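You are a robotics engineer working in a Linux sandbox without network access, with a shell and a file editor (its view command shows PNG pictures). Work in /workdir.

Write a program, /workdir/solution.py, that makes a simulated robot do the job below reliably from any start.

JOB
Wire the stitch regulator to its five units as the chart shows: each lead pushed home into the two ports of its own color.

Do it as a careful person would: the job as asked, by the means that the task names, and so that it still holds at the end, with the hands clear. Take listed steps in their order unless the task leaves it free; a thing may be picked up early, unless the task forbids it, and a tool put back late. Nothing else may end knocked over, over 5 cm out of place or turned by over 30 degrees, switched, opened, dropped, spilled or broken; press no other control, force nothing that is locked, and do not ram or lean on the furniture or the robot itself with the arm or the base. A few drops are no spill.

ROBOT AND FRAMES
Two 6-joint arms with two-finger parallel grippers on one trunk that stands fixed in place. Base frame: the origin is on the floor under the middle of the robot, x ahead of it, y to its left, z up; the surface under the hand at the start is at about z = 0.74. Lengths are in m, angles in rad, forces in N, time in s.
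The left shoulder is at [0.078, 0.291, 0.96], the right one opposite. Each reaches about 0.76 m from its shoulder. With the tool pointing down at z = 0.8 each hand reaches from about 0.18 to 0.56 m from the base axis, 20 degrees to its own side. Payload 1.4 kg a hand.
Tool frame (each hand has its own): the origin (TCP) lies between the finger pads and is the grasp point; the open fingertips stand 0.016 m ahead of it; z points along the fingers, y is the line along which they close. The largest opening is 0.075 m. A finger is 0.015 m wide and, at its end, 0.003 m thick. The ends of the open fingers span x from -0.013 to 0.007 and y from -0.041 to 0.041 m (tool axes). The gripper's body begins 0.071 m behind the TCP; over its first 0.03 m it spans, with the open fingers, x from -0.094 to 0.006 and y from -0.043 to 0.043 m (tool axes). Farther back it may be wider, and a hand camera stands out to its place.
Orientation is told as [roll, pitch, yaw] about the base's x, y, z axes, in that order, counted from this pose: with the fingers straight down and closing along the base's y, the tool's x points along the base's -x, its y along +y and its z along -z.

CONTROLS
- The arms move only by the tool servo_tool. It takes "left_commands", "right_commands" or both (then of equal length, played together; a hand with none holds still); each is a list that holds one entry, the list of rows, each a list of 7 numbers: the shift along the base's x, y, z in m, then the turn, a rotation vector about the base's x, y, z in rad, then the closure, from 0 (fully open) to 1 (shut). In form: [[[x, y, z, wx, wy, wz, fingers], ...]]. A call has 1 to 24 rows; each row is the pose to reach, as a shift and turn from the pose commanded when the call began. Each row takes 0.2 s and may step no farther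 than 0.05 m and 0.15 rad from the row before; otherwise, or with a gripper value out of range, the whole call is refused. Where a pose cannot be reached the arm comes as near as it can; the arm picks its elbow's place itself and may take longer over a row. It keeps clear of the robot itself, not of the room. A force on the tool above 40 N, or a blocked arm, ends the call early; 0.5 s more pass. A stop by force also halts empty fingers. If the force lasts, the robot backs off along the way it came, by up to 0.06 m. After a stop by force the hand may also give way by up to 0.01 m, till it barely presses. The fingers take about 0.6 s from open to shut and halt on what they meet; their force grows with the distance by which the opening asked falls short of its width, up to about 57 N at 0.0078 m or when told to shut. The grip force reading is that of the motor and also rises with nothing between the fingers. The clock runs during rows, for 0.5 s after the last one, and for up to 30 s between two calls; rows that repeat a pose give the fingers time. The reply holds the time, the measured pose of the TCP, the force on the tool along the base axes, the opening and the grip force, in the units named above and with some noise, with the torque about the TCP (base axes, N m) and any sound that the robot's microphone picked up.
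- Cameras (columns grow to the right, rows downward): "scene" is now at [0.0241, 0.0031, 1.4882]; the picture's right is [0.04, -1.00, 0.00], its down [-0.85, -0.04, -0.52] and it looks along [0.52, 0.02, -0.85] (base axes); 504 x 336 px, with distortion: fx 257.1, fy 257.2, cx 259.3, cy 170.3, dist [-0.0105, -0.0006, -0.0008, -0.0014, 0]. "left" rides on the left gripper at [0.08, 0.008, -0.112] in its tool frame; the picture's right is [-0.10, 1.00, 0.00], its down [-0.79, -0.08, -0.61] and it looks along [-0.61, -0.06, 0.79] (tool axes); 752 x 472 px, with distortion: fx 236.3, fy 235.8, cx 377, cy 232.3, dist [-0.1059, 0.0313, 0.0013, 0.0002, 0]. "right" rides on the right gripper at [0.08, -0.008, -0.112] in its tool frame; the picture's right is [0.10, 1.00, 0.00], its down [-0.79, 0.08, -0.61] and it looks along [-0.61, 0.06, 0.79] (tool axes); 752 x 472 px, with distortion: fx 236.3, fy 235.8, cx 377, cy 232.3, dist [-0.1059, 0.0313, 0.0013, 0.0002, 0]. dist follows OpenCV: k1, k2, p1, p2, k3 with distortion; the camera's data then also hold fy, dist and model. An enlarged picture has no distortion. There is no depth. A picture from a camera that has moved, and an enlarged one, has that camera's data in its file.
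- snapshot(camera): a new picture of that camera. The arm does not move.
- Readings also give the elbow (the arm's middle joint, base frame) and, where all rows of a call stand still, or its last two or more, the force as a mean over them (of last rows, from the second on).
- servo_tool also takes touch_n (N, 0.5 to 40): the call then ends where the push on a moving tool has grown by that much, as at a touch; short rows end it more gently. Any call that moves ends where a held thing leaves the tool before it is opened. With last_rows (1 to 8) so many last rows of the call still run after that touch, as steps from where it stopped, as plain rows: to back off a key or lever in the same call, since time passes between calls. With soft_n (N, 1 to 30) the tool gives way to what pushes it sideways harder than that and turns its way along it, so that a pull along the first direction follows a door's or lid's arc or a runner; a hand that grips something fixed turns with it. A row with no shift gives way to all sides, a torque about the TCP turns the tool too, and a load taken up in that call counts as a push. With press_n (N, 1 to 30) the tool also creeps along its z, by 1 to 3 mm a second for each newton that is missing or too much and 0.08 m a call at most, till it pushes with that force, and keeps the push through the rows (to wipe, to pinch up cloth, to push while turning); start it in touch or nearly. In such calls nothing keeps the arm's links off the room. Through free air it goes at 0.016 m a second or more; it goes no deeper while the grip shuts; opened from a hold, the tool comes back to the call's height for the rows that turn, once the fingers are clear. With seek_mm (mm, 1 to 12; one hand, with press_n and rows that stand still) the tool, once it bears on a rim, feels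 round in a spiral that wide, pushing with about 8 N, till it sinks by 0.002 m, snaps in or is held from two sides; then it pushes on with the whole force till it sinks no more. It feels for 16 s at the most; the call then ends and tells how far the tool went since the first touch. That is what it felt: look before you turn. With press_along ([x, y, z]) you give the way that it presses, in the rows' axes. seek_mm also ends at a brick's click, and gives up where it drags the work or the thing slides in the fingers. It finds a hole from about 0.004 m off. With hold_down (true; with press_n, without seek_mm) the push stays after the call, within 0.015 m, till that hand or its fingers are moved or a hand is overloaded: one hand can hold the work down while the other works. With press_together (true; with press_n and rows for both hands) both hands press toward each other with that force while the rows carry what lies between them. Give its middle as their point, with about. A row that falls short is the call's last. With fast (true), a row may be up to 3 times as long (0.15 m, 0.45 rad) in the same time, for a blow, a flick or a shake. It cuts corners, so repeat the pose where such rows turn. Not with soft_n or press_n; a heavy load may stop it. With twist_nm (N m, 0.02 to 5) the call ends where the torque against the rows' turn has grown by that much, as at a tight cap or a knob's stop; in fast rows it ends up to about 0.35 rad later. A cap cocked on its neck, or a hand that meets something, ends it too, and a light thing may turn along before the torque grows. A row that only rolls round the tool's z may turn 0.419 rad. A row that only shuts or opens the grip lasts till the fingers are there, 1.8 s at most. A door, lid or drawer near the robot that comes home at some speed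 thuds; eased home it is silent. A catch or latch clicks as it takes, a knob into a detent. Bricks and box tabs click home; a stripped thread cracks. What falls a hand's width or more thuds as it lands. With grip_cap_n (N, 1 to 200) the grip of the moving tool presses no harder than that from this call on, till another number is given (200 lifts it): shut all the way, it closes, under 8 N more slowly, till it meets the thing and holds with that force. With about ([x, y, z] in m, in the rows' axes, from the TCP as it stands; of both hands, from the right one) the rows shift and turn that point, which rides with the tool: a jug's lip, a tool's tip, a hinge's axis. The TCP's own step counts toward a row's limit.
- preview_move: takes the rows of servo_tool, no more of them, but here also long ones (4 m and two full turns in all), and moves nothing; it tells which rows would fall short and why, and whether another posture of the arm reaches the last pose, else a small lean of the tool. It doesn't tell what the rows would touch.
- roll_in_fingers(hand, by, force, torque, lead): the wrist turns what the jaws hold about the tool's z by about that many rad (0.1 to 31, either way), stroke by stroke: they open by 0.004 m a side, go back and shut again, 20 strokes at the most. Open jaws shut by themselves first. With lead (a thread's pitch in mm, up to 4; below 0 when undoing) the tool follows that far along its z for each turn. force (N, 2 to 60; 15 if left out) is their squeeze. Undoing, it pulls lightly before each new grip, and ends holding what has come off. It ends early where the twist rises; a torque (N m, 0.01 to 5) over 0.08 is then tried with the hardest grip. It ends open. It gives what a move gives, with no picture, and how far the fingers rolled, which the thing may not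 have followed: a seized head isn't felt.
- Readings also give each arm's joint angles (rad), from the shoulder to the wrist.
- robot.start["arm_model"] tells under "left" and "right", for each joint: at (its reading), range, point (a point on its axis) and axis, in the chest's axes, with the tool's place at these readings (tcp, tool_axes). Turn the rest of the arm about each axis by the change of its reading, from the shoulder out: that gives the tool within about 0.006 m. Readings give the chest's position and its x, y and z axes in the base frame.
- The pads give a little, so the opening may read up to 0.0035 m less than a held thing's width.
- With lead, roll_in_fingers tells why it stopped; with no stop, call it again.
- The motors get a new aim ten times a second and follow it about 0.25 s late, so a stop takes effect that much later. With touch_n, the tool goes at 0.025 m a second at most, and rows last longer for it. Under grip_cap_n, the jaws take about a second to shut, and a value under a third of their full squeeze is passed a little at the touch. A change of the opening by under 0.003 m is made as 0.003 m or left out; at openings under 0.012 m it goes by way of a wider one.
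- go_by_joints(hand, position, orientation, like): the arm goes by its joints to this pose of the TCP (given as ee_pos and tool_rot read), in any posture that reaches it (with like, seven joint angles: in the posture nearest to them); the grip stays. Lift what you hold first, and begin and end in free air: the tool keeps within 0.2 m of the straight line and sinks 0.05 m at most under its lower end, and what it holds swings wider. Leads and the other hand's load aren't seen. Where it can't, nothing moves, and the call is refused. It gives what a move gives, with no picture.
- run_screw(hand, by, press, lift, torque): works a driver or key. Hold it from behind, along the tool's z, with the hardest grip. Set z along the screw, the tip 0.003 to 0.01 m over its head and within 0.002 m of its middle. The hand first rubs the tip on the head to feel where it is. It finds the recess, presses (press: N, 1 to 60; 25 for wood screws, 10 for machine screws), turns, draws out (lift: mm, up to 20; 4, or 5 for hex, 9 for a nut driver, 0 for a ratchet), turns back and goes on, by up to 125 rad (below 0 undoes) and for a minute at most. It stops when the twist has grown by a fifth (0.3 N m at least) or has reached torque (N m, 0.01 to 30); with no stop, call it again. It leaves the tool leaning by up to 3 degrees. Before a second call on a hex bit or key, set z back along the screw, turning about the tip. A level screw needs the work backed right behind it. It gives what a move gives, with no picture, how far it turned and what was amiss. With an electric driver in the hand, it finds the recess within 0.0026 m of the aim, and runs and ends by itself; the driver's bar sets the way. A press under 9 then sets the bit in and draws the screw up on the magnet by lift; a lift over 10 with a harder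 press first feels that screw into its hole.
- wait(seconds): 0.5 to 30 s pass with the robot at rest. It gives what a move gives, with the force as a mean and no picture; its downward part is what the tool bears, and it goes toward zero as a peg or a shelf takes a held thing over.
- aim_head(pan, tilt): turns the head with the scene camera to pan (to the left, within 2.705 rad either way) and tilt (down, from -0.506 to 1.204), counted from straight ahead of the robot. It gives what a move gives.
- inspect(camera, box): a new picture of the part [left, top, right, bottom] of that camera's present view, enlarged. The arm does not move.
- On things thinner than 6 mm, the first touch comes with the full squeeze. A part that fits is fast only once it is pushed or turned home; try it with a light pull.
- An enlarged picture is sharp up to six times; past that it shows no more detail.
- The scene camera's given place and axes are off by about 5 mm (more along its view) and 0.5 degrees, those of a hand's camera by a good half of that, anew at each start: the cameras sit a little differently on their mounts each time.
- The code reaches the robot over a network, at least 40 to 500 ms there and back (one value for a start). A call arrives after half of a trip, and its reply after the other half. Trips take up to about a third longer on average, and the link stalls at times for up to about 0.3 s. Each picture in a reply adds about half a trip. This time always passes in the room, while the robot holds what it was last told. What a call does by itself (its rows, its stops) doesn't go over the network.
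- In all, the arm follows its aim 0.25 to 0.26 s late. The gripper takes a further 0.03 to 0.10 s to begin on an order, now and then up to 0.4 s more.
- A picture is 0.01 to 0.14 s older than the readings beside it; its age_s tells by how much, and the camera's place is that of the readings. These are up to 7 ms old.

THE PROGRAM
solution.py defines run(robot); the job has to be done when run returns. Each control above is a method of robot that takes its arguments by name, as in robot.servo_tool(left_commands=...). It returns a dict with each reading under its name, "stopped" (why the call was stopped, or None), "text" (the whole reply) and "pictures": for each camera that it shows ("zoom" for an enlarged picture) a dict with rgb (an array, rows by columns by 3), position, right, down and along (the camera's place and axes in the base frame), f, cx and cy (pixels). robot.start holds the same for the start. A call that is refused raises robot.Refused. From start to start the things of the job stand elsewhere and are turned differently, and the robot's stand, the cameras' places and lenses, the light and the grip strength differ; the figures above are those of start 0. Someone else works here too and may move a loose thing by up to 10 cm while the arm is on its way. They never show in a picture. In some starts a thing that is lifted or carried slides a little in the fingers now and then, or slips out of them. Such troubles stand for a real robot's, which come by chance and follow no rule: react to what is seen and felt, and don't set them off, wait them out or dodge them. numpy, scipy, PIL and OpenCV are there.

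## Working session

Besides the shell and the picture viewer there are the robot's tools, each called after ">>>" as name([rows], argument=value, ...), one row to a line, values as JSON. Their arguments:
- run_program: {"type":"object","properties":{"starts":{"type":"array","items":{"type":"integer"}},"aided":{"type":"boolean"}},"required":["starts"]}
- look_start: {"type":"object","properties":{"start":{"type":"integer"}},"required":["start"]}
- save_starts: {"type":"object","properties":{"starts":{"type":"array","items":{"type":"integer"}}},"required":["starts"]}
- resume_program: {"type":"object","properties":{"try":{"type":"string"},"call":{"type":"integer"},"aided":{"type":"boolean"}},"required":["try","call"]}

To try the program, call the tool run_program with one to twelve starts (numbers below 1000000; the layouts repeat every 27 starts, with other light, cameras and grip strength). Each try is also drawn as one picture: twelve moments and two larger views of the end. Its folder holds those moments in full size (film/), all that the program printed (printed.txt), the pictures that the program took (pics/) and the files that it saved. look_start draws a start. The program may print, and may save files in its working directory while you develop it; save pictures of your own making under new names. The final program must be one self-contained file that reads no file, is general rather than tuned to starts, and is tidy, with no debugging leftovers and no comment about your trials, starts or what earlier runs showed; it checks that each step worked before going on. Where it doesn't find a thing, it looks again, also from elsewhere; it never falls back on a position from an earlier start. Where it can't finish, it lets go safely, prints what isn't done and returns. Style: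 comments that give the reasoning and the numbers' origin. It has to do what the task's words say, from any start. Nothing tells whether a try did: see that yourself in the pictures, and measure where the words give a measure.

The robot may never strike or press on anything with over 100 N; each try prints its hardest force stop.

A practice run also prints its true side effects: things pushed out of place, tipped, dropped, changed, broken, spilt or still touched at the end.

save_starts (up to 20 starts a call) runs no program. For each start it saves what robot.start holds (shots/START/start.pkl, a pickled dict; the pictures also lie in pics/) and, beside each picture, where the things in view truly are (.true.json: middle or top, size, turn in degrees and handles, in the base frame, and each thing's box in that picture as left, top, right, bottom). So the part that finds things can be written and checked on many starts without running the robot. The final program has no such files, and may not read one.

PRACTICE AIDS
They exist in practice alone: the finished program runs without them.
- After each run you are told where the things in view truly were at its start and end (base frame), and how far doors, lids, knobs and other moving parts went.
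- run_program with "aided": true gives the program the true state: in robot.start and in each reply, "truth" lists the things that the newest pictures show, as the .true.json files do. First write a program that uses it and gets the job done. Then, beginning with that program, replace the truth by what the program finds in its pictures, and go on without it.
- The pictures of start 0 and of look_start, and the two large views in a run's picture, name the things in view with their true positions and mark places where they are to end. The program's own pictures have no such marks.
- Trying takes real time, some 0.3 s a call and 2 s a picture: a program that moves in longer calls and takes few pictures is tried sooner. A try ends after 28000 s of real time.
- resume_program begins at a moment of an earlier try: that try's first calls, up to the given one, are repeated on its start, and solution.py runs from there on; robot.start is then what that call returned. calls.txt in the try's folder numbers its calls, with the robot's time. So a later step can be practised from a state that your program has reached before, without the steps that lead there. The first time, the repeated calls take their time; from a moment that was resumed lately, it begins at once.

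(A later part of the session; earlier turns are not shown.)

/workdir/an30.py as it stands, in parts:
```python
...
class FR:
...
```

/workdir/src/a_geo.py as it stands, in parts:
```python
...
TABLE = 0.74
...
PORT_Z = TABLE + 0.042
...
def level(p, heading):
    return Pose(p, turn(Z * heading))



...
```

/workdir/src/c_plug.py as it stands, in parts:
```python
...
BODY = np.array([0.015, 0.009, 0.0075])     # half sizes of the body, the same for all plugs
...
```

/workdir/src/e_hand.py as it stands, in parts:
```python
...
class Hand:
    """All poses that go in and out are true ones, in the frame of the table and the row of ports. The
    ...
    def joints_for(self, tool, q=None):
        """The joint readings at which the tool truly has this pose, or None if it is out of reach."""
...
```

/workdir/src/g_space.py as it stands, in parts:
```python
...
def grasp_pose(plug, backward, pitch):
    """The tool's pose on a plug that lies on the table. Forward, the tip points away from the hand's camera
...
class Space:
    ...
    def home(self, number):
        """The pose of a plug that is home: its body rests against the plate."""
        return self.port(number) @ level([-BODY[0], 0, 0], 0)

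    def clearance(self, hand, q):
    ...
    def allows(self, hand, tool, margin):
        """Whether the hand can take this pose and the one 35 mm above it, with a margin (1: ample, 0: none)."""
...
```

View /workdir/o.png

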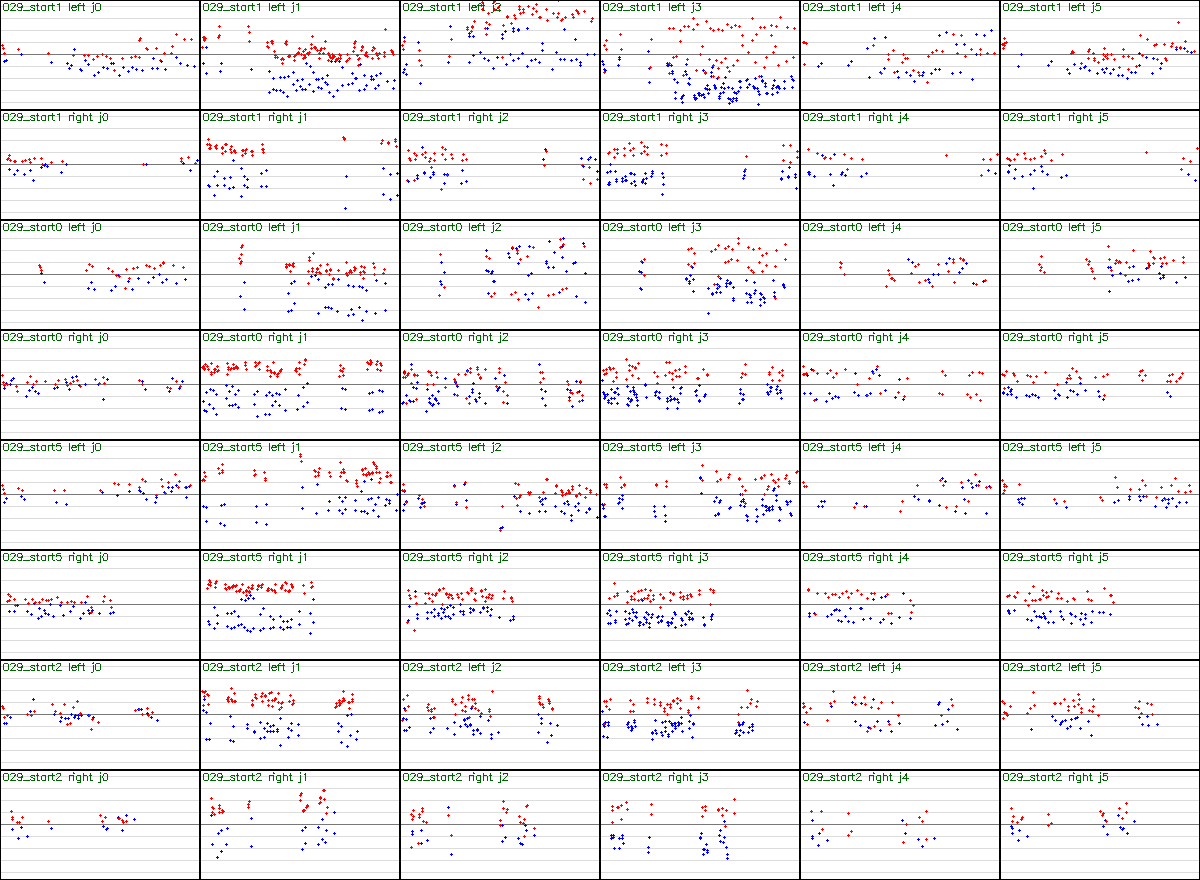

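```bash
cd /workdir && for r in 1 5 2; do awk '/ STEP /{on=($5=="red" && $NF ~ /^[79]$/); if(on)print} on&&/ (at 4|in|feel 0|push [0-9]+|straight|hold|released) /' runs/029_start$r/notes.txt | cut -c1-140; done; python3 brief.py 029_start2
```

```text
157 STEP 2.1 right red (-179,-238 122) A 35 -> 7
166   hold [-1.4  0.3  0.4] [ 0.  -0.2 -0.1] 1.0 0.0173
172   at 4 [-3.7  1.6  0.6] [ 0.3 -0.1  0.5] [-2.9 -2.2  0.6]  true [8. 7. 1.] -90.0 90
173   in [ 2.9 -1.   0.7] [ 0.1 -0.2 -0.1] [-3.4 -1.1 -0.7]  true [15.  5.  1.] -90.0 90
175   feel 0 [ 6.1  0.3 -0. ] [ 0.2 -0.7 -0.1] [-2.7 -1.3 -2. ]  true [18.  5.  0.] -90.0 90
176   straight [ 5.1  0.1 -0.9] [0.  0.2 0. ] [-2.  -2.2  1. ]  true [17.  5.  0.] -90.0 89
178   push 19 [20.9  0.1  1.8] [ 1.2 -2.1 -0.5] [-0.3  1.7 -2.5]  true [32.  5.  0.] -90.0 89
179   straight [20.5 -0.7  0. ] [ 0.2 -0.5 -0.1] [-3.1 -0.8 -0.2]  true [32.  5.  1.] -90.0 88
181   push 24 [20.8  0.3  0.7] [-0.2 -0.1  0. ] [-6.8 -1.9  0.6]  true [32.  5.  1.] -90.0 88
183   push 24 [20.8  0.3  0.6] [-0.3 -0.   0.1] [-4.9 -0.8  2.2]  true [32.  5.  1.] -90.0 88
185   push 27 [20.8  0.3  0.5] [-0.4  0.2  0.2] [-3.2 -0.5  0.4]  true [32.  5.  1.] -90.0 88
186   straight [18.2  1.6  0.5] [-0.2 -0.6  0.3] [0.6 1.  0.9]  true [32.  5.  0.] -90.0 89
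187   push 27 [31.4 -0.6  1.1] [ 0.5 -1.6 -0.2] [-1.1  0.5 -1.5] snap true [43.  5.  0.] -90.0 90
190   released true [43.  5.  0.] -90.0 90
239 STEP 0.5 right red (-82,-321 290) A 35 -> 9
248   hold [ 1.8  0.3 -0.4] [ 0.8 -0.2 -0.1] 1.0 0.0169
254   at 4 [-2.7  0.8  0.3] [-0.  -0.3  0.2] [-1.1 -0.8  0.6]  true [10.  6.  1.] -90.0 90
255   in [ 2.6  1.5 -1.1] [-0.  -0.1  0.1] [-2.8 -0.3  0.9]  true [15.  7.  0.] -90.0 90
257   feel 0 [ 5.8  1.3 -0.1] [ 0.1 -0.7  0.2] [-1.5  0.1  0.5]  true [17.  5.  0.] -90.0 90
258   straight [ 4.5 -1.1 -1.4] [ 0.   0.1 -0.3] [-1.5 -1.3  0.9]  true [16.  5.  0.] -91.0 89
260   push 19 [13.1  1.4  4.4] [ 0.2 -1.   0. ] [-4.6 -0.7 -0.2]  true [23.  5.  3.] -90.0 85
261   straight [12.5 -0.7  3.2] [ 0.  -0.  -0.1] [-4.8 -1.3  3.6]  true [23.  5.  3.] -90.0 84
263   push 24 [13.5  1.6  3.1] [-0.3  0.8  0.2] [-8.6 -0.9  3.4]  true [23.  5.  3.] -90.0 84
264   straight [12.6 -0.   1.7] [-0.3  0.5  0.1] [-3.6 -0.5  7.5]  true [23.  5.  2.] -90.0 85
266   push 24 [12.9  1.1  2.7] [-0.2  0.2  0.4] [-8.9 -0.3  6.7]  true [24.  5.  2.] -90.0 85
267   ! servo_tool stopped in row 8 (right hand): the arm was blocked; the commanded pose is now the measured one []
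269   push 27 [13.4  1.1  2.5] [-0.1  0.6  0.4] [ 1.9  0.  -2.4]  true [24.  5.  2.] -90.0 85
270   straight [13.3  0.5  2.2] [-0.3 -0.8  0.1] [-3.6  0.4  7.7]  true [24.  5.  1.] -90.0 87
272   push 27 [14.8  1.2  2.7] [-0.2 -0.4  0.4] [-7.9 -1.   0.3]  true [25.  5.  2.] -90.0 86
273   straight [13.9  0.   1.1] [-0.3  1.1  0.2] [-4.1  0.2  2.4]  true [25.  5.  2.] -90.0 86
274   ! servo_tool stopped in row 8 (right hand): the arm was blocked; the commanded pose is now the measured one []
276   push 27 [14.1  0.7  1.6] [-0.2  1.1  0.3] [ 1.7  0.5 -2.1]  true [25.  5.  2.] -90.0 86
277   straight [14.7 -2.1  1.4] [-0.   0.3 -0.3] [-2.3 -0.2  5.6]  true [25.  5.  2.] -90.0 87
278   ! servo_tool stopped in row 8 (right hand): the arm was blocked; the commanded pose is now the measured one []
280   push 27 [14.7  1.   1.8] [0.1 0.3 0.2] [-1.2 -0.5 -0.7]  true [26.  5.  2.] -90.0 86
283   released true [23.  5. -1.] -91.0 92
287 STEP 0.0 right red (-36,-315 360) A 35 -> 9
297   push 19 [19.   0.8  5.2] [ 0.5 -1.7  0.2] [-7.7  0.2  1.9]  true [31.  5.  1.] -90.0 88
298   straight [18.3 -0.7  3.4] [ 0.1 -0.6 -0.1] [-5.1 -0.1  1.8]  true [31.  5.  1.] -90.0 88
300   push 24 [19.4  0.9  3.6] [ 0.1 -0.1  0.3] [-9.2 -0.2  2.1]  true [31.  5.  1.] -90.0 88
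302   push 24 [19.   0.7  3.4] [ 0.1 -0.   0.4] [-10.3   0.4   5.2]  true [31.  5.  1.] -90.0 88
303   ! servo_tool stopped in row 11 (right hand): the arm was blocked; the commanded pose is now the measured one []
304   push 27 [29.8  0.9  3.6] [ 0.3 -2.1  0.2] [ 1.4 -0.3 -1.4] snap true [44.  5.  0.] -90.0 90
307   released true [44.  5.  0.] -90.0 90
424 STEP 0.4 right red (-69,-405 263) A 35 -> 9
433   hold [-0.1  0.2  0.2] [-0.5  0.8 -0.1] 1.0 0.0171
439   at 4 [-3.9  0.6  1. ] [ 0.2 -0.2 -0.1] [-2.2  0.6  1.7]  true [11.  5.  1.] -91.0 90
440   in [2.6 1.1 0.8] [ 0.1 -0.1  0.1] [-2.6 -0.5  1. ]  true [17.  5.  1.] -91.0 90
442   feel 0 [4.9 1.4 0.3] [ 0.3 -0.3  0.3] [-1.   0.4  0.2]  true [18.  6.  1.] -91.0 90
444   push 19 [20.8  1.1  0.8] [ 0.3 -2.2  0.2] [-1.1  0.5 -2.1]  true [34.  6.  0.] -90.0 90
445   straight [18.9  1.2 -0.2] [0.2 0.  0.1] [-4.4 -0.1  0.4]  true [34.  6.  1.] -90.0 88
447   push 24 [20.7  0.9  0. ] [0.1 0.5 0.2] [-10.9  -0.5   4.5]  true [34.  6.  1.] -90.0 88
449   push 24 [20.8  0.9 -0.3] [0.1 1.  0.3] [-10.7   0.    1.1]  true [34.  6.  1.] -90.0 88
450   straight [18.8  1.   0.1] [0.1 0.6 0.1] [0.3 1.8 1.5]  true [34.  6.  1.] -90.0 88
451   ! servo_tool stopped in row 8 (right hand): the arm was blocked; the commanded pose is now the measured one []
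453   push 27 [20.7  0.8 -0.3] [0.1 0.8 0.3] [-0.8  1.1 -0.2]  true [34.  6.  1.] -90.0 88
454   straight [19.7  1.7  1.1] [ 0.2 -1.   0.3] [0.9 0.4 1. ]  true [34.  6.  0.] -90.0 90
455   push 27 [31.6  0.3  2.6] [ 0.3 -1.9  0. ] [-1.2  1.3 -3.4] snap true [46.  6.  0.] -90.0 90
458   released true [46.  6.  0.] -90.0 90
479 STEP 1.7 right red (-191,-122 139) A 35 -> 7
489   hold [-0.2  0.2  0.7] [-1.1 -0.1  0.1] 0.84 0.0171
495   at 4 [-5.1  0.8  0.4] [0.1 0.2 0.1] [-2.3 -1.3  1.6]  true [10.  7.  1.] -89.0 89
496   in [1.9 0.7 0.5] [-0.   0.   0.2] [-2.8 -1.2  0.8]  true [17.  7.  1.] -89.0 89
498   feel 0 [ 4.6 -0.5  0.2] [ 0.1 -0.1  0.1] [-1.5 -0.1 -0.7]  true [18.  5.  1.] -89.0 89
500   push 19 [21.3 -0.3  1.6] [ 1.1 -2.  -0.5] [-0.2 -0.5 -1. ]  true [34.  6.  0.] -90.0 90
501   straight [19.6  0.3  0.4] [ 0.2 -0.4 -0.1] [-5.9 -2.9 -0.1]  true [34.  6.  1.] -90.0 88
503   push 24 [21.2  0.   0.8] [-0.3 -0.2  0.1] [-8.2 -2.3 -0.3]  true [34.  6.  1.] -90.0 88
505   push 24 [21.2  0.1  0.3] [-0.5  0.4  0.3] [-7.5 -0.9 -0.1]  true [34.  6.  1.] -90.0 88
506   straight [19.   1.3  0.8] [-0.3  0.2  0.3] [-0.6  2.6  3.1]  true [34.  6.  1.] -90.0 89
507   push 27 [30.1  0.5  1.2] [ 0.3 -1.3 -0.2] [-3.6 -1.3 -0.3] snap true [45.  6.  0.] -90.0 90
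510   released true [45.  6.  0.] -90.0 90
492 STEP 2.1 right red (-76,-454 267) A 35 -> 7
503   hold [0.5 0.2 0.3] [ 0.1  0.4 -0.1] 1.0 0.017
509   at 4 [-6.3  0.7  1.3] [0.1 0.  0.3] [-2.7 -1.7  0.7]  true [3. 1. 2.] -90.0 90
510   in [ 0.4 -0.7  0.2] [ 0.  0. -0.] [-3.  -2.   0.4]  true [10. -0.  1.] -90.0 90
512   feel 0 [2.7 1.3 1.6] [ 0.4 -0.5  0.4] [-1.9 -0.1 -0.9]  true [12.  2.  2.] -90.0 90
514   at 4 [-6.7 -0.5  0.4] [-0.2  0.1  0. ] [-2.7 -1.4 -0.4]  true [ 3. -0.  2.] -90.0 90
515   in [ 1.  -0.1  0.7] [0.1 0.1 0.2] [-2.5 -1.8  0.5]  true [11. -0.  2.] -90.0 90
517   feel 0 [ 3.1 -0.2  1.2] [ 0.2 -0.2  0.1] [-2.6  0.  -1.7]  true [12.  1.  2.] -90.0 90
519   at 4 [-5.9 -1.   2.1] [ 0.  -0.1 -0.2] [-2.9 -2.   0.3]  true [ 4. -0.  3.] -90.0 90
520   in [0.9 0.3 2.4] [ 0.1 -0.2 -0. ] [-3.  -1.1 -0.4]  true [11.  1.  4.] -90.0 90
522   feel 0 [ 2.5 -0.7  1.6] [ 0.1 -0.4  0.2] [-0.3  0.7  0.1]  true [12. -0.  2.] -90.0 90
524   at 4 [-6.9 -1.4 -0.4] [-0.1  0.2  0.1] [-2.6 -1.2 -0.4]  true [ 3. -1.  1.] -90.0 90
525   in [ 1.4 -2.1 -1.3] [-0.2  0.2 -0.1] [-2.9 -1.4  0.6]  true [11. -2.  0.] -90.0 90
527   feel 0 [4.2 0.6 0.3] [ 0.4 -0.5  0.1] [-1.9  0.4 -1.7]  true [13.  1.  1.] -90.0 90
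529   push 19 [16.3 -0.1  2.9] [ 0.9 -1.9 -0.1] [ 0.6  0.2 -2. ]  true [25.  1.  1.] -90.0 88
530   straight [15.6  0.2  1.7] [ 0.5 -0.8 -0. ] [-4.1 -3.   0.4]  true [25.  1.  2.] -90.0 87
532   push 24 [16.3 -0.1  2.4] [ 0.3 -0.6 -0. ] [-8.1 -3.4 -0.8]  true [25.  1.  2.] -90.0 87
534   push 24 [16.3 -0.   2.2] [ 0.3 -0.5  0. ] [-5.9 -0.3 -0.2]  true [25.  1.  2.] -90.0 87
536   push 27 [16.4  0.1  2. ] [ 0.1 -0.3  0.1] [-8.1 -1.1  2.6]  true [25.  1.  2.] -90.0 87
537   straight [14.9  1.1  1.9] [-0.5 -1.   0.1] [-2.6  0.1  5.4]  true [25.  1.  1.] -90.0 88
539   push 27 [16.6  0.1  1.9] [-1.  -0.3  0.3] [-3.5 -0.1  0.2]  true [25.  1.  1.] -89.0 87
540   straight [15.5  0.6  0.9] [-0.8  0.1  0.3] [-5.4 -2.4 -0.4]  true [25.  1.  1.] -90.0 87
542   push 27 [16.7  0.1  1.7] [-0.9 -0.1  0.2] [-6.7 -1.4  1.6]  true [25.  1.  1.] -90.0 87
543   straight [15.6  0.4  1.8] [-0.5 -0.3  0.2] [1.8 3.2 0. ]  true [25.  1.  1.] -90.0 87
545   push 27 [16.7  0.1  1.7] [-0.7 -0.2  0.2] [-7.8 -1.8  0.6]  true [26.  1.  1.] -90.0 87
548   released true [26.  1. -1.] -90.0 91
552 STEP 0.0 right red (-31,-100 360) A 35 -> 7
562   push 19 [19.7  0.   1.5] [ 0.3 -0.6  0.4] [-2.3  0.1  1.1]  true [31.  1.  0.] -89.0 90
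563   straight [17.9  1.8  1. ] [ 0.2 -0.2  0.4] [-2.5 -2.7 -0.3]  true [31.  1.  0.] -90.0 90
564   push 24 [29.6 -0.1  3.1] [ 1.1 -1.9 -0.2] [ 1.1  2.  -1.3] snap true [41.  1.  0.] -90.0 90
567   released true [41.  1.  0.] -90.0 90
586 STEP 1.1 right red (-131,-323 274) A 35 -> 9
595   hold [-0.4  0.3 -1.1] [ 3.1 -2.1 -0.1] 0.92 0.017
601   at 4 [-5.9  0.   0.9] [-0.1 -0.3 -0.2] [-2.1 -0.5  0.5]  true [ 2. -1.  1.] -90.0 91
602   in [ 1.7  0.4 -0.2] [ 0.3 -0.   0.1] [-1.9 -0.2  1.4]  true [10. -0.  0.] -90.0 90
604   feel 0 [3.6 0.1 1.5] [ 0.2 -0.5  0.2] [-1.3 -0.2 -0.1]  true [11. -0.  1.] -90.0 91
606   push 19 [14.2  0.6  2.5] [ 0.3 -1.5  0.2] [ 0.8 -0.2 -2.2]  true [22.  1.  1.] -90.0 89
607   straight [14.7  0.6  1.5] [ 0.2 -0.7  0. ] [-4.1 -0.8  1.5]  true [23.  1.  1.] -90.0 88
609   push 24 [19.3  0.6  2.4] [ 0.2 -1.   0.3] [-6.7 -0.4  0. ]  true [27.  1.  1.] -90.0 88
610   straight [18.7  1.8  1.7] [ 0.2 -0.6  0.2] [-6.1  0.7  3.5]  true [27.  1.  1.] -90.0 88
612   push 24 [20.1  0.7  1.6] [ 0.3 -0.4  0.6] [-14.9   0.9   5.6]  true [28.  1.  1.] -89.0 88
613   straight [19.   1.9  1.1] [ 0.2 -0.2  0.5] [-5.8 -0.1  5.1]  true [28.  1.  1.] -89.0 88
615   push 27 [19.6  0.5  1.1] [0.5 0.1 0.4] [-16.2   0.3   8.3]  true [28.  1.  1.] -89.0 88
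616   straight [18.4  2.1  1.2] [ 0.2 -1.   0.2] [ 1.1 -0.7  2.2]  true [28.  1.  0.] -90.0 89
618   push 27 [30.   0.4  1.5] [ 0.2 -1.3  0.1] [ 0.1  1.1 -4.1]  true [38.  1.  0.] -90.0 90
619   straight [29.2  0.6  0.4] [ 0.1  0.2 -0.1] [-0.6  0.3 -6.2]  true [38.  1.  0.] -90.0 89
620   push 27 [31.4  1.   0.6] [ 0.7 -0.2  0.2] [-3.8  0.8  2.1] snap true [40.  1.  0.] -90.0 89
623   released true [40.  1.  0.] -90.0 90
   [11] bla(-112,329 178) bla(-107,412 178) yel(-88,83 190) yel(-73,0 194) gre(-230,6 173) gre(-220,90 173) blu(-116,-106 215) blu(-67,-174 215) red(-146,-312 178) red(-144,-228 178) yel>gre
11 5.0 left blue (-116,-106 215) B 15 -> (-186,-44 105)   [35] blu(-184,-50 157) blu(-74,-177 226) 
35 5.3 left blue (-184,-50 157) B 15 -> (-151,-57 105)   [50] blu(-152,-56 141) blu(-74,-188 208) 
50 2.0 right blue (-152,-56 141) A 35 -> 6 f P!   [87]  
87 4.9 right blue (-75,-188 212) B 25 -> (-80,-270 285)   [102] blu(-82,-268 281) 
102 0.8 right blue (-82,-268 281) A 35 -> 8 f P!   [128]  
128 4.8 left yellow (-88,83 191) B 15 -> (-120,173 60)   [143] yel(-121,176 117) 
143 3.0 left yellow (-121,176 117) B 3 -> (-87,230 60)   [158] yel(-95,228 76) 
158 0.4 left yellow (-95,228 76) A 35 -> 1 f f f f f f f P!   [223]  
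223 6.2 right yellow (-73,-0 194) B 25 -> (-150,134 285)   [240] yel(-187,119 238) 
240 4.0 left yellow (-187,119 238) A 15 -> (-80,75 300)   [255] yel(-87,74 309) 
255 1.8 left yellow (-87,74 309) A 35 -> 4 f P P!   [285]  
285 5.7 left black (-107,412 178) B 3 -> (-170,454 105)   [300] bla(-168,450 151) bla(-146,335 178) 
300 3.8 left black (-146,335 178) B -12 -> (-153,242 300)   [315] bla(-165,452 177) bla(-156,244 255) 
315 3.7 left black (-156,244 255) B -12 -> (-152,235 300)   [330]  
330 4.1 left black (-166,452 174) B -12 -> (-184,479 105)   [345] bla(-184,475 145) bla(-157,237 246) 
345 4.0 left black (-184,475 145) A 25 -> (-93,437 60)   [361] bla(-162,233 216) bla(-90,435 106) 
361 4.2 left black (-90,435 106) A 25 -> (-105,455 75)   [376] bla(-101,449 108) 
376 3.1 left black (-101,449 108) A 35 -> 3 f P P P <blocked> P P!   [412] bla(-175,220 97) 
412 2.6 left black (-175,220 97) A 15 -> (-80,320 60)   [427] bla(-80,313 82) 
427 0.4 left black (-80,313 82) A 35 -> 0 f f P!   [458]  
458 4.1 left red (-144,-228 177) B 25 -> (-186,-124 90) **  no free way   [462]  
462 4.5 right red (-146,-312 178) B -12 -> (-131,-444 285)   [477] red(-131,-443 239) 
477 4.6 right red (-131,-443 239) A 25 -> (-75,-456 300)   [492] red(-76,-454 267) 
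492 2.1 right red (-76,-454 267) A 35 -> 7 f f f f P P P P P P P   [552] red(-142,-214 219) 
552 0.0 right red (-31,-100 360) A 35 -> 7 P P!   [571]  
571 4.1 right red (-142,-214 219) B 3 -> (-137,-313 300)   [586] red(-131,-323 274) 
586 1.1 right red (-131,-323 274) A 35 -> 9 f P P P P P P!   [627]  
627 3.2 left green (-219,89 175) B -25 -> (-162,221 45)   [643] gre(-249,-1 205) gre(-168,229 94) 
643 3.4 left green (-249,-1 205) A 25 -> (-73,3 315)   [659] gre(-170,236 132) gre(-75,-2 281) 
659 3.2 left green (-75,-2 281) A 35 -> 5 f P!   [687]  
687 6.9 left green (-173,236 125) B 15 -> (-170,156 60)   [702] gre(-174,156 59) 
702 1.6 left green (-174,156 59) A 35 -> 2 f P!   [729]  
```

```bash
cd /workdir && sed -n '/^158 STEP/,/released/p;/^376 STEP/,/released/p' runs/029_start2/notes.txt | cut -c1-140
```

```text
158 STEP 0.4 left yellow (-95,228 76) A 35 -> 1
160   see yellow [-94.7 227.5 -33.9] [ 0.2 -1.2 76.2] 0.99 err [-1. -2.  1.] 0
162   see yellow [-94.2 228.8 -34.3] [-0.2 -1.5 76. ] 1.0 err [-0. -1.  1.] 0
164   see yellow [-94.3 229.9 -33.9] [-0.2 -1.  76.3] 1.0 err [-1.  0.  1.] 0
164   grasp miss [-0.2  2.8 -0.8] [0.3 0.  1.2]
165   width 0.017 held [-5.5 -0.  17.1] [180. -34. 180.] seen [-5.5 -2.9 17.1] [179.6 -34.  179.9]
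167   hold [ 0.3 -0.2  0.7] [0.1 0.1 0.1] 1.0 0.017
170   slid? [-0.1  0.  -0.3] [-0.  0.  0.] 1.0 0.017
172   at 13 [-13.9   0.7  -0.3] [-0.3  0.2  0.2] [-2.   0.3  0.8]  true [-13.   2.   0.] -89.0 89
173   at 4 [-4.4 -0.2  0.2] [ 0.  -0.1 -0.3] [-1.7  0.1  0.3]  true [-3.  2.  1.] -89.0 89
174   in [ 1.5 -0.9  0.5] [-0.   0.2 -0.2] [-3.1  0.6  0.9]  true [3. 2. 2.] -89.0 89
176   feel 0 [1.5 2.7 1.4] [0.2 0.1 0.4] [-3.5  0.4  0.3]  true [3. 4. 2.] -89.0 89
178   at 4 [-4.   1.8 -0.7] [ 0.2 -0.   0.2] [-1.9 -0.7  0.7]  true [-2.  3.  1.] -89.0 89
179   in [ 1.  -0.8 -0.9] [-0.1  0.3 -0. ] [-2.8  0.8  0.6]  true [3. 2. 1.] -89.0 89
181   feel 0 [1.5 1.5 0.1] [-0.1  0.1  0.1] [-2.5 -0.6 -0.3]  true [3. 3. 1.] -89.0 89
183   at 4 [-7.4  0.9 -0.4] [-0.   0.4 -0.1] [-2.8 -0.2  1.1]  true [-6.  2.  1.] -89.0 89
184   in [-0.7  0.2  0.6] [-0.   0.6 -0. ] [-1.   0.7  0.7]  true [1. 3. 2.] -89.0 89
186   feel 0 [1.6 1.5 1.8] [-0.1 -0.1  0.2] [-1.8  0.6 -0.4]  true [3. 3. 2.] -89.0 89
188   at 4 [-5.8 -0.5 -1.6] [-0.1  0.1 -0.1] [-1.7  0.7 -0.7]  true [-4.  2.  0.] -89.0 89
189   in [ 1.   2.  -3.1] [0.2 0.4 0.3] [-2.3 -0.3  1.2]  true [ 3.  3. -1.] -89.0 89
191   feel 0 [ 1.6  1.5 -1.9] [-0.3  0.2  0.2] [-4.6 -0.3 -0.5]  true [ 3.  2. -1.] -89.0 89
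193   at 4 [-2.9  0.4  1.2] [ 0.1 -0.1 -0.2] [-3.7  0.3  1.4]  true [-1.  3.  2.] -90.0 89
194   in [ 0.9  1.3 -0.8] [-0.1  0.1  0. ] [-3.7 -0.6  0.5]  true [3. 3. 1.] -90.0 89
196   feel 0 [1.5 1.7 0. ] [-0.2 -0.1  0.3] [-1.8 -0.2  1.8]  true [3. 3. 0.] -89.0 89
198   at 4 [-5.8 -1.2 -0.5] [0.1 0.2 0. ] [-2.3  0.8  1.1]  true [-4. -0.  1.] -90.0 89
199   in [ 0.6 -3.  -0.7] [-0.4  0.5  0.1] [-2.5  1.4  0.5]  true [ 2. -1.  1.] -90.0 89
201   feel 0 [ 1.5 -2.   0.5] [-0.2  0.3 -0. ] [-2.4 -1.   0.8]  true [ 2. -1.  1.] -90.0 89
205   hold [-0.1  0.1 -0.1] [ 0.   0.  -0.1] 1.0 0.017
208   slid? [-0.1  0.  -0.2] [-0.  0.  0.] 1.0 0.017
210   at 13 [-15.2   0.3  -1. ] [-0.2  0.4  0. ] [-3.3 -0.9  0.5]  true [-14.   1.   0.] -90.0 89
211   at 4 [-4.6  0.1 -0.6] [0.1 0.5 0.1] [-3.2  0.7 -0.5]  true [-4.  1.  0.] -90.0 89
212   in [ 2.8 -1.3  0.1] [ 0.  -0.  -0.4] [-2.5  0.1  1.3]  true [4. 1. 1.] -90.0 89
214   feel 0 [ 5.2 -0.  -0.1] [ 0.3 -0.6 -0.2] [-4.1 -0.6 -0.5]  true [6. 1. 0.] -90.0 90
215   straight [ 4.4  0.8 -1.1] [-0.   0.1  0. ] [-4.1  0.6  1.5]  true [6. 1. 0.] -90.0 89
216   push 19 [14.4  0.7  0.1] [ 0.4 -1.  -0.1] [ 0.7 -0.3 -5.4] snap true [15.  1.  0.] -90.0 90
219   released true [15.  1.  0.] -90.0 90
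376 STEP 3.1 left black (-101,449 108) A 35 -> 3
378   see black [-105.   455.9  -36.1] [ -0.5  -0.9 110.3] 0.96 err [-5.  5. -1.] 0
380   see black [-104.5  454.1  -34.5] [  0.6  -0.8 110.8] 0.99 err [-4.  3.  0.] 1
382   see black [-103.5  452.6  -34.3] [  0.4  -0.6 110.8] 0.99 err [-3.  2.  1.] 1
382   grasp miss [1.  0.2 0.5] [0.4 0.6 1.5]
383   width 0.017 held [-3.9 -0.  17.5] [180.  -34.1 180. ] seen [-3.9 -0.2 17.5] [-179.7  -34.1  179.5]
385   hold [-0.7 -0.1  1.4] [ 0.7 -6.4  0. ] 0.84 0.017
388   slid? [-0.1  0.1  0.2] [-0.  0.  0.] 0.96 0.017
390   at 13 [-14.6  -1.    0.4] [ 0.1 -0.1 -0.1] [-3.6  1.8  0.5]  true [-15.  -0.   0.] -91.0 85
391   at 4 [-5.1 -0.1 -1.2] [-0.3  0.2 -0.4] [-2.4  0.8 -0.2]  true [-5.  1. -1.] -91.0 84
392   in [2.1 1.4 0.2] [-0.   0.   0.1] [-3.3  1.3  0.8]  true [2. 2. 0.] -90.0 85
394   feel 0 [4.2 0.4 2.8] [-0.3 -0.5  0. ] [-0.1 -2.   1.9]  true [4. 1. 2.] -90.0 85
396   push 19 [6.5 0.4 2.6] [ 0.1  0.1 -0.2] [-2.4  1.  -0.2]  true [6. 1. 2.] -91.0 85
398   push 24 [6.6 0.4 2.6] [ 0.1  0.  -0.2] [-7.6 -0.4  5.9]  true [7. 1. 2.] -91.0 85
400   push 24 [6.8 0.4 2.6] [-0.4  0.4 -0.3] [-4.9  0.   1.4]  true [7. 1. 2.] -91.0 84
401   ! servo_tool stopped in row 8 (left hand): the arm was blocked; the commanded pose is now the measured one []
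403   push 27 [6.7 0.4 2.6] [-0.7  0.6 -0.3] [-0.3  0.  -0.9]  true [7. 1. 2.] -91.0 84
404   straight [ 6.4 -1.7  2.7] [-0.1 -0.7 -0.3] [1.4 0.2 3.8]  true [6. 1. 2.] -90.0 85
405   push 27 [11.4  0.7  2.6] [ 0. -1. -0.] [-2.8  0.  -0.4] snap true [10.  1.  2.] -90.0 85
408   released true [10.  1.  1.] -90.0 87
```

```bash
cd /workdir && cat > an35.py <<'E'
from an30 import *
import time
fr=FR(0); H=[Hand(fr,k,fr.start['arm_model'][k]) for k in('left','right')]
sp=Space(level([0.52,0.05,PORT_Z],0))
t=time.time(); n=0
for x in (0.28,0.34,0.40,0.45):
  for y in (0.45,0.3,0.15,0.0):
    s=f'{x} {y}: '
    for h in H:
      for P in ([35],[25,15,3,-12,-25]):
        ok=[a for a in range(-180,180,10) if any(sp.allows(h,grasp_pose(level([x,y,TABLE+BODY[2]],np.radians(a)),False,np.radians(p)),1) for p in P)]
        runs=[]; 
        for a in ok:
            if runs and a==runs[-1][1]+10: runs[-1][1]=a
            else: runs.append([a,a])
        s+=f' {h.name[0]}{"35" if len(P)==1 else "lo"} '+','.join(f'{a}..{b}' for a,b in runs).ljust(22)
    print(s)
print(time.time()-t)
for n in range(10):
    h=H[n>4]; print(n,[round(sp.clearance(h,h.joints_for(grasp_pose(sp.home(n),False,np.radians(p))))*1e3,1) for p in (20,25,30,33,35,38,41)])
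E
python3 an35.py
```

```text
0.28 0.45:  l35 60..120                llo -90..150               r35                        rlo                       
0.28 0.3:  l35 -90..-60,60..90        llo -130..130              r35 60..80                 rlo                       
0.28 0.15:  l35 -120..-60              llo -150..90               r35 60..150                rlo -180..-180,-50..-20,30..30,50..170
0.28 0.0:  l35 -150..-60              llo -170..70               r35 60..150                rlo -70..170              
0.34 0.45:  l35 -60..120               llo -100..150              r35                        rlo                       
0.34 0.3:  l35 -90..90                llo -130..130              r35                        rlo                       
0.34 0.15:  l35 -120..60               llo -150..100              r35 -20..130               rlo -180..-180,-60..-40,-20..130,160..170
0.34 0.0:  l35 -140..50               llo -170..70               r35 -50..140               rlo -70..170              
0.4 0.45:  l35 -60..120               llo -100..150              r35                        rlo                       
0.4 0.3:  l35 -90..90                llo -120..120              r35                        rlo                       
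0.4 0.15:  l35 -120..70               llo -150..100              r35 -10..110               rlo -60..-60,0..100,170..170
0.4 0.0:  l35 -120..50               llo -160..80               r35 -50..120               rlo -80..160              
0.45 0.45:  l35 -50..100               llo -100..-90,-40..130     r35                        rlo                       
0.45 0.3:  l35 -90..90                llo -120..120              r35                        rlo                       
0.45 0.15:  l35 -100..70               llo -140..100              r35 0..90                  rlo 40..60                
0.45 0.0:  l35 -100..50               llo -160..70               r35 -50..100               rlo -70..160              
16.36821222305298
0 [np.float64(-1.3), np.float64(1.6), np.float64(4.5), np.float64(6.4), np.float64(7.7), np.float64(9.6), np.float64(11.6)]
1 [np.float64(-11.3), np.float64(-5.1), np.float64(1.5), np.float64(5.5), np.float64(7.7), np.float64(9.6), np.float64(11.6)]
2 [np.float64(-11.3), np.float64(-5.1), np.float64(1.5), np.float64(5.5), np.float64(7.7), np.float64(9.6), np.float64(11.6)]
3 [np.float64(-1.3), np.float64(1.6), np.float64(4.5), np.float64(6.4), np.float64(7.7), np.float64(9.6), np.float64(11.6)]
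4 [np.float64(-1.3), np.float64(1.6), np.float64(4.5), np.float64(6.4), np.float64(7.7), np.float64(9.6), np.float64(11.6)]
5 [np.float64(-1.3), np.float64(1.5), np.float64(4.5), np.float64(6.4), np.float64(7.7), np.float64(9.6), np.float64(11.6)]
6 [np.float64(-1.3), np.float64(1.5), np.float64(4.5), np.float64(6.4), np.float64(7.7), np.float64(9.6), np.float64(11.6)]
7 [np.float64(-1.3), np.float64(1.5), np.float64(4.5), np.float64(6.4), np.float64(7.7), np.float64(9.6), np.float64(11.6)]
8 [np.float64(-19.7), np.float64(-15.2), np.float64(-7.1), np.float64(-1.9), np.float64(1.6), np.float64(6.5), np.float64(11.6)]
9 [np.float64(-1.3), np.float64(1.6), np.float64(4.5), np.float64(6.4), np.float64(7.7), np.float64(9.6), np.float64(11.6)]
```

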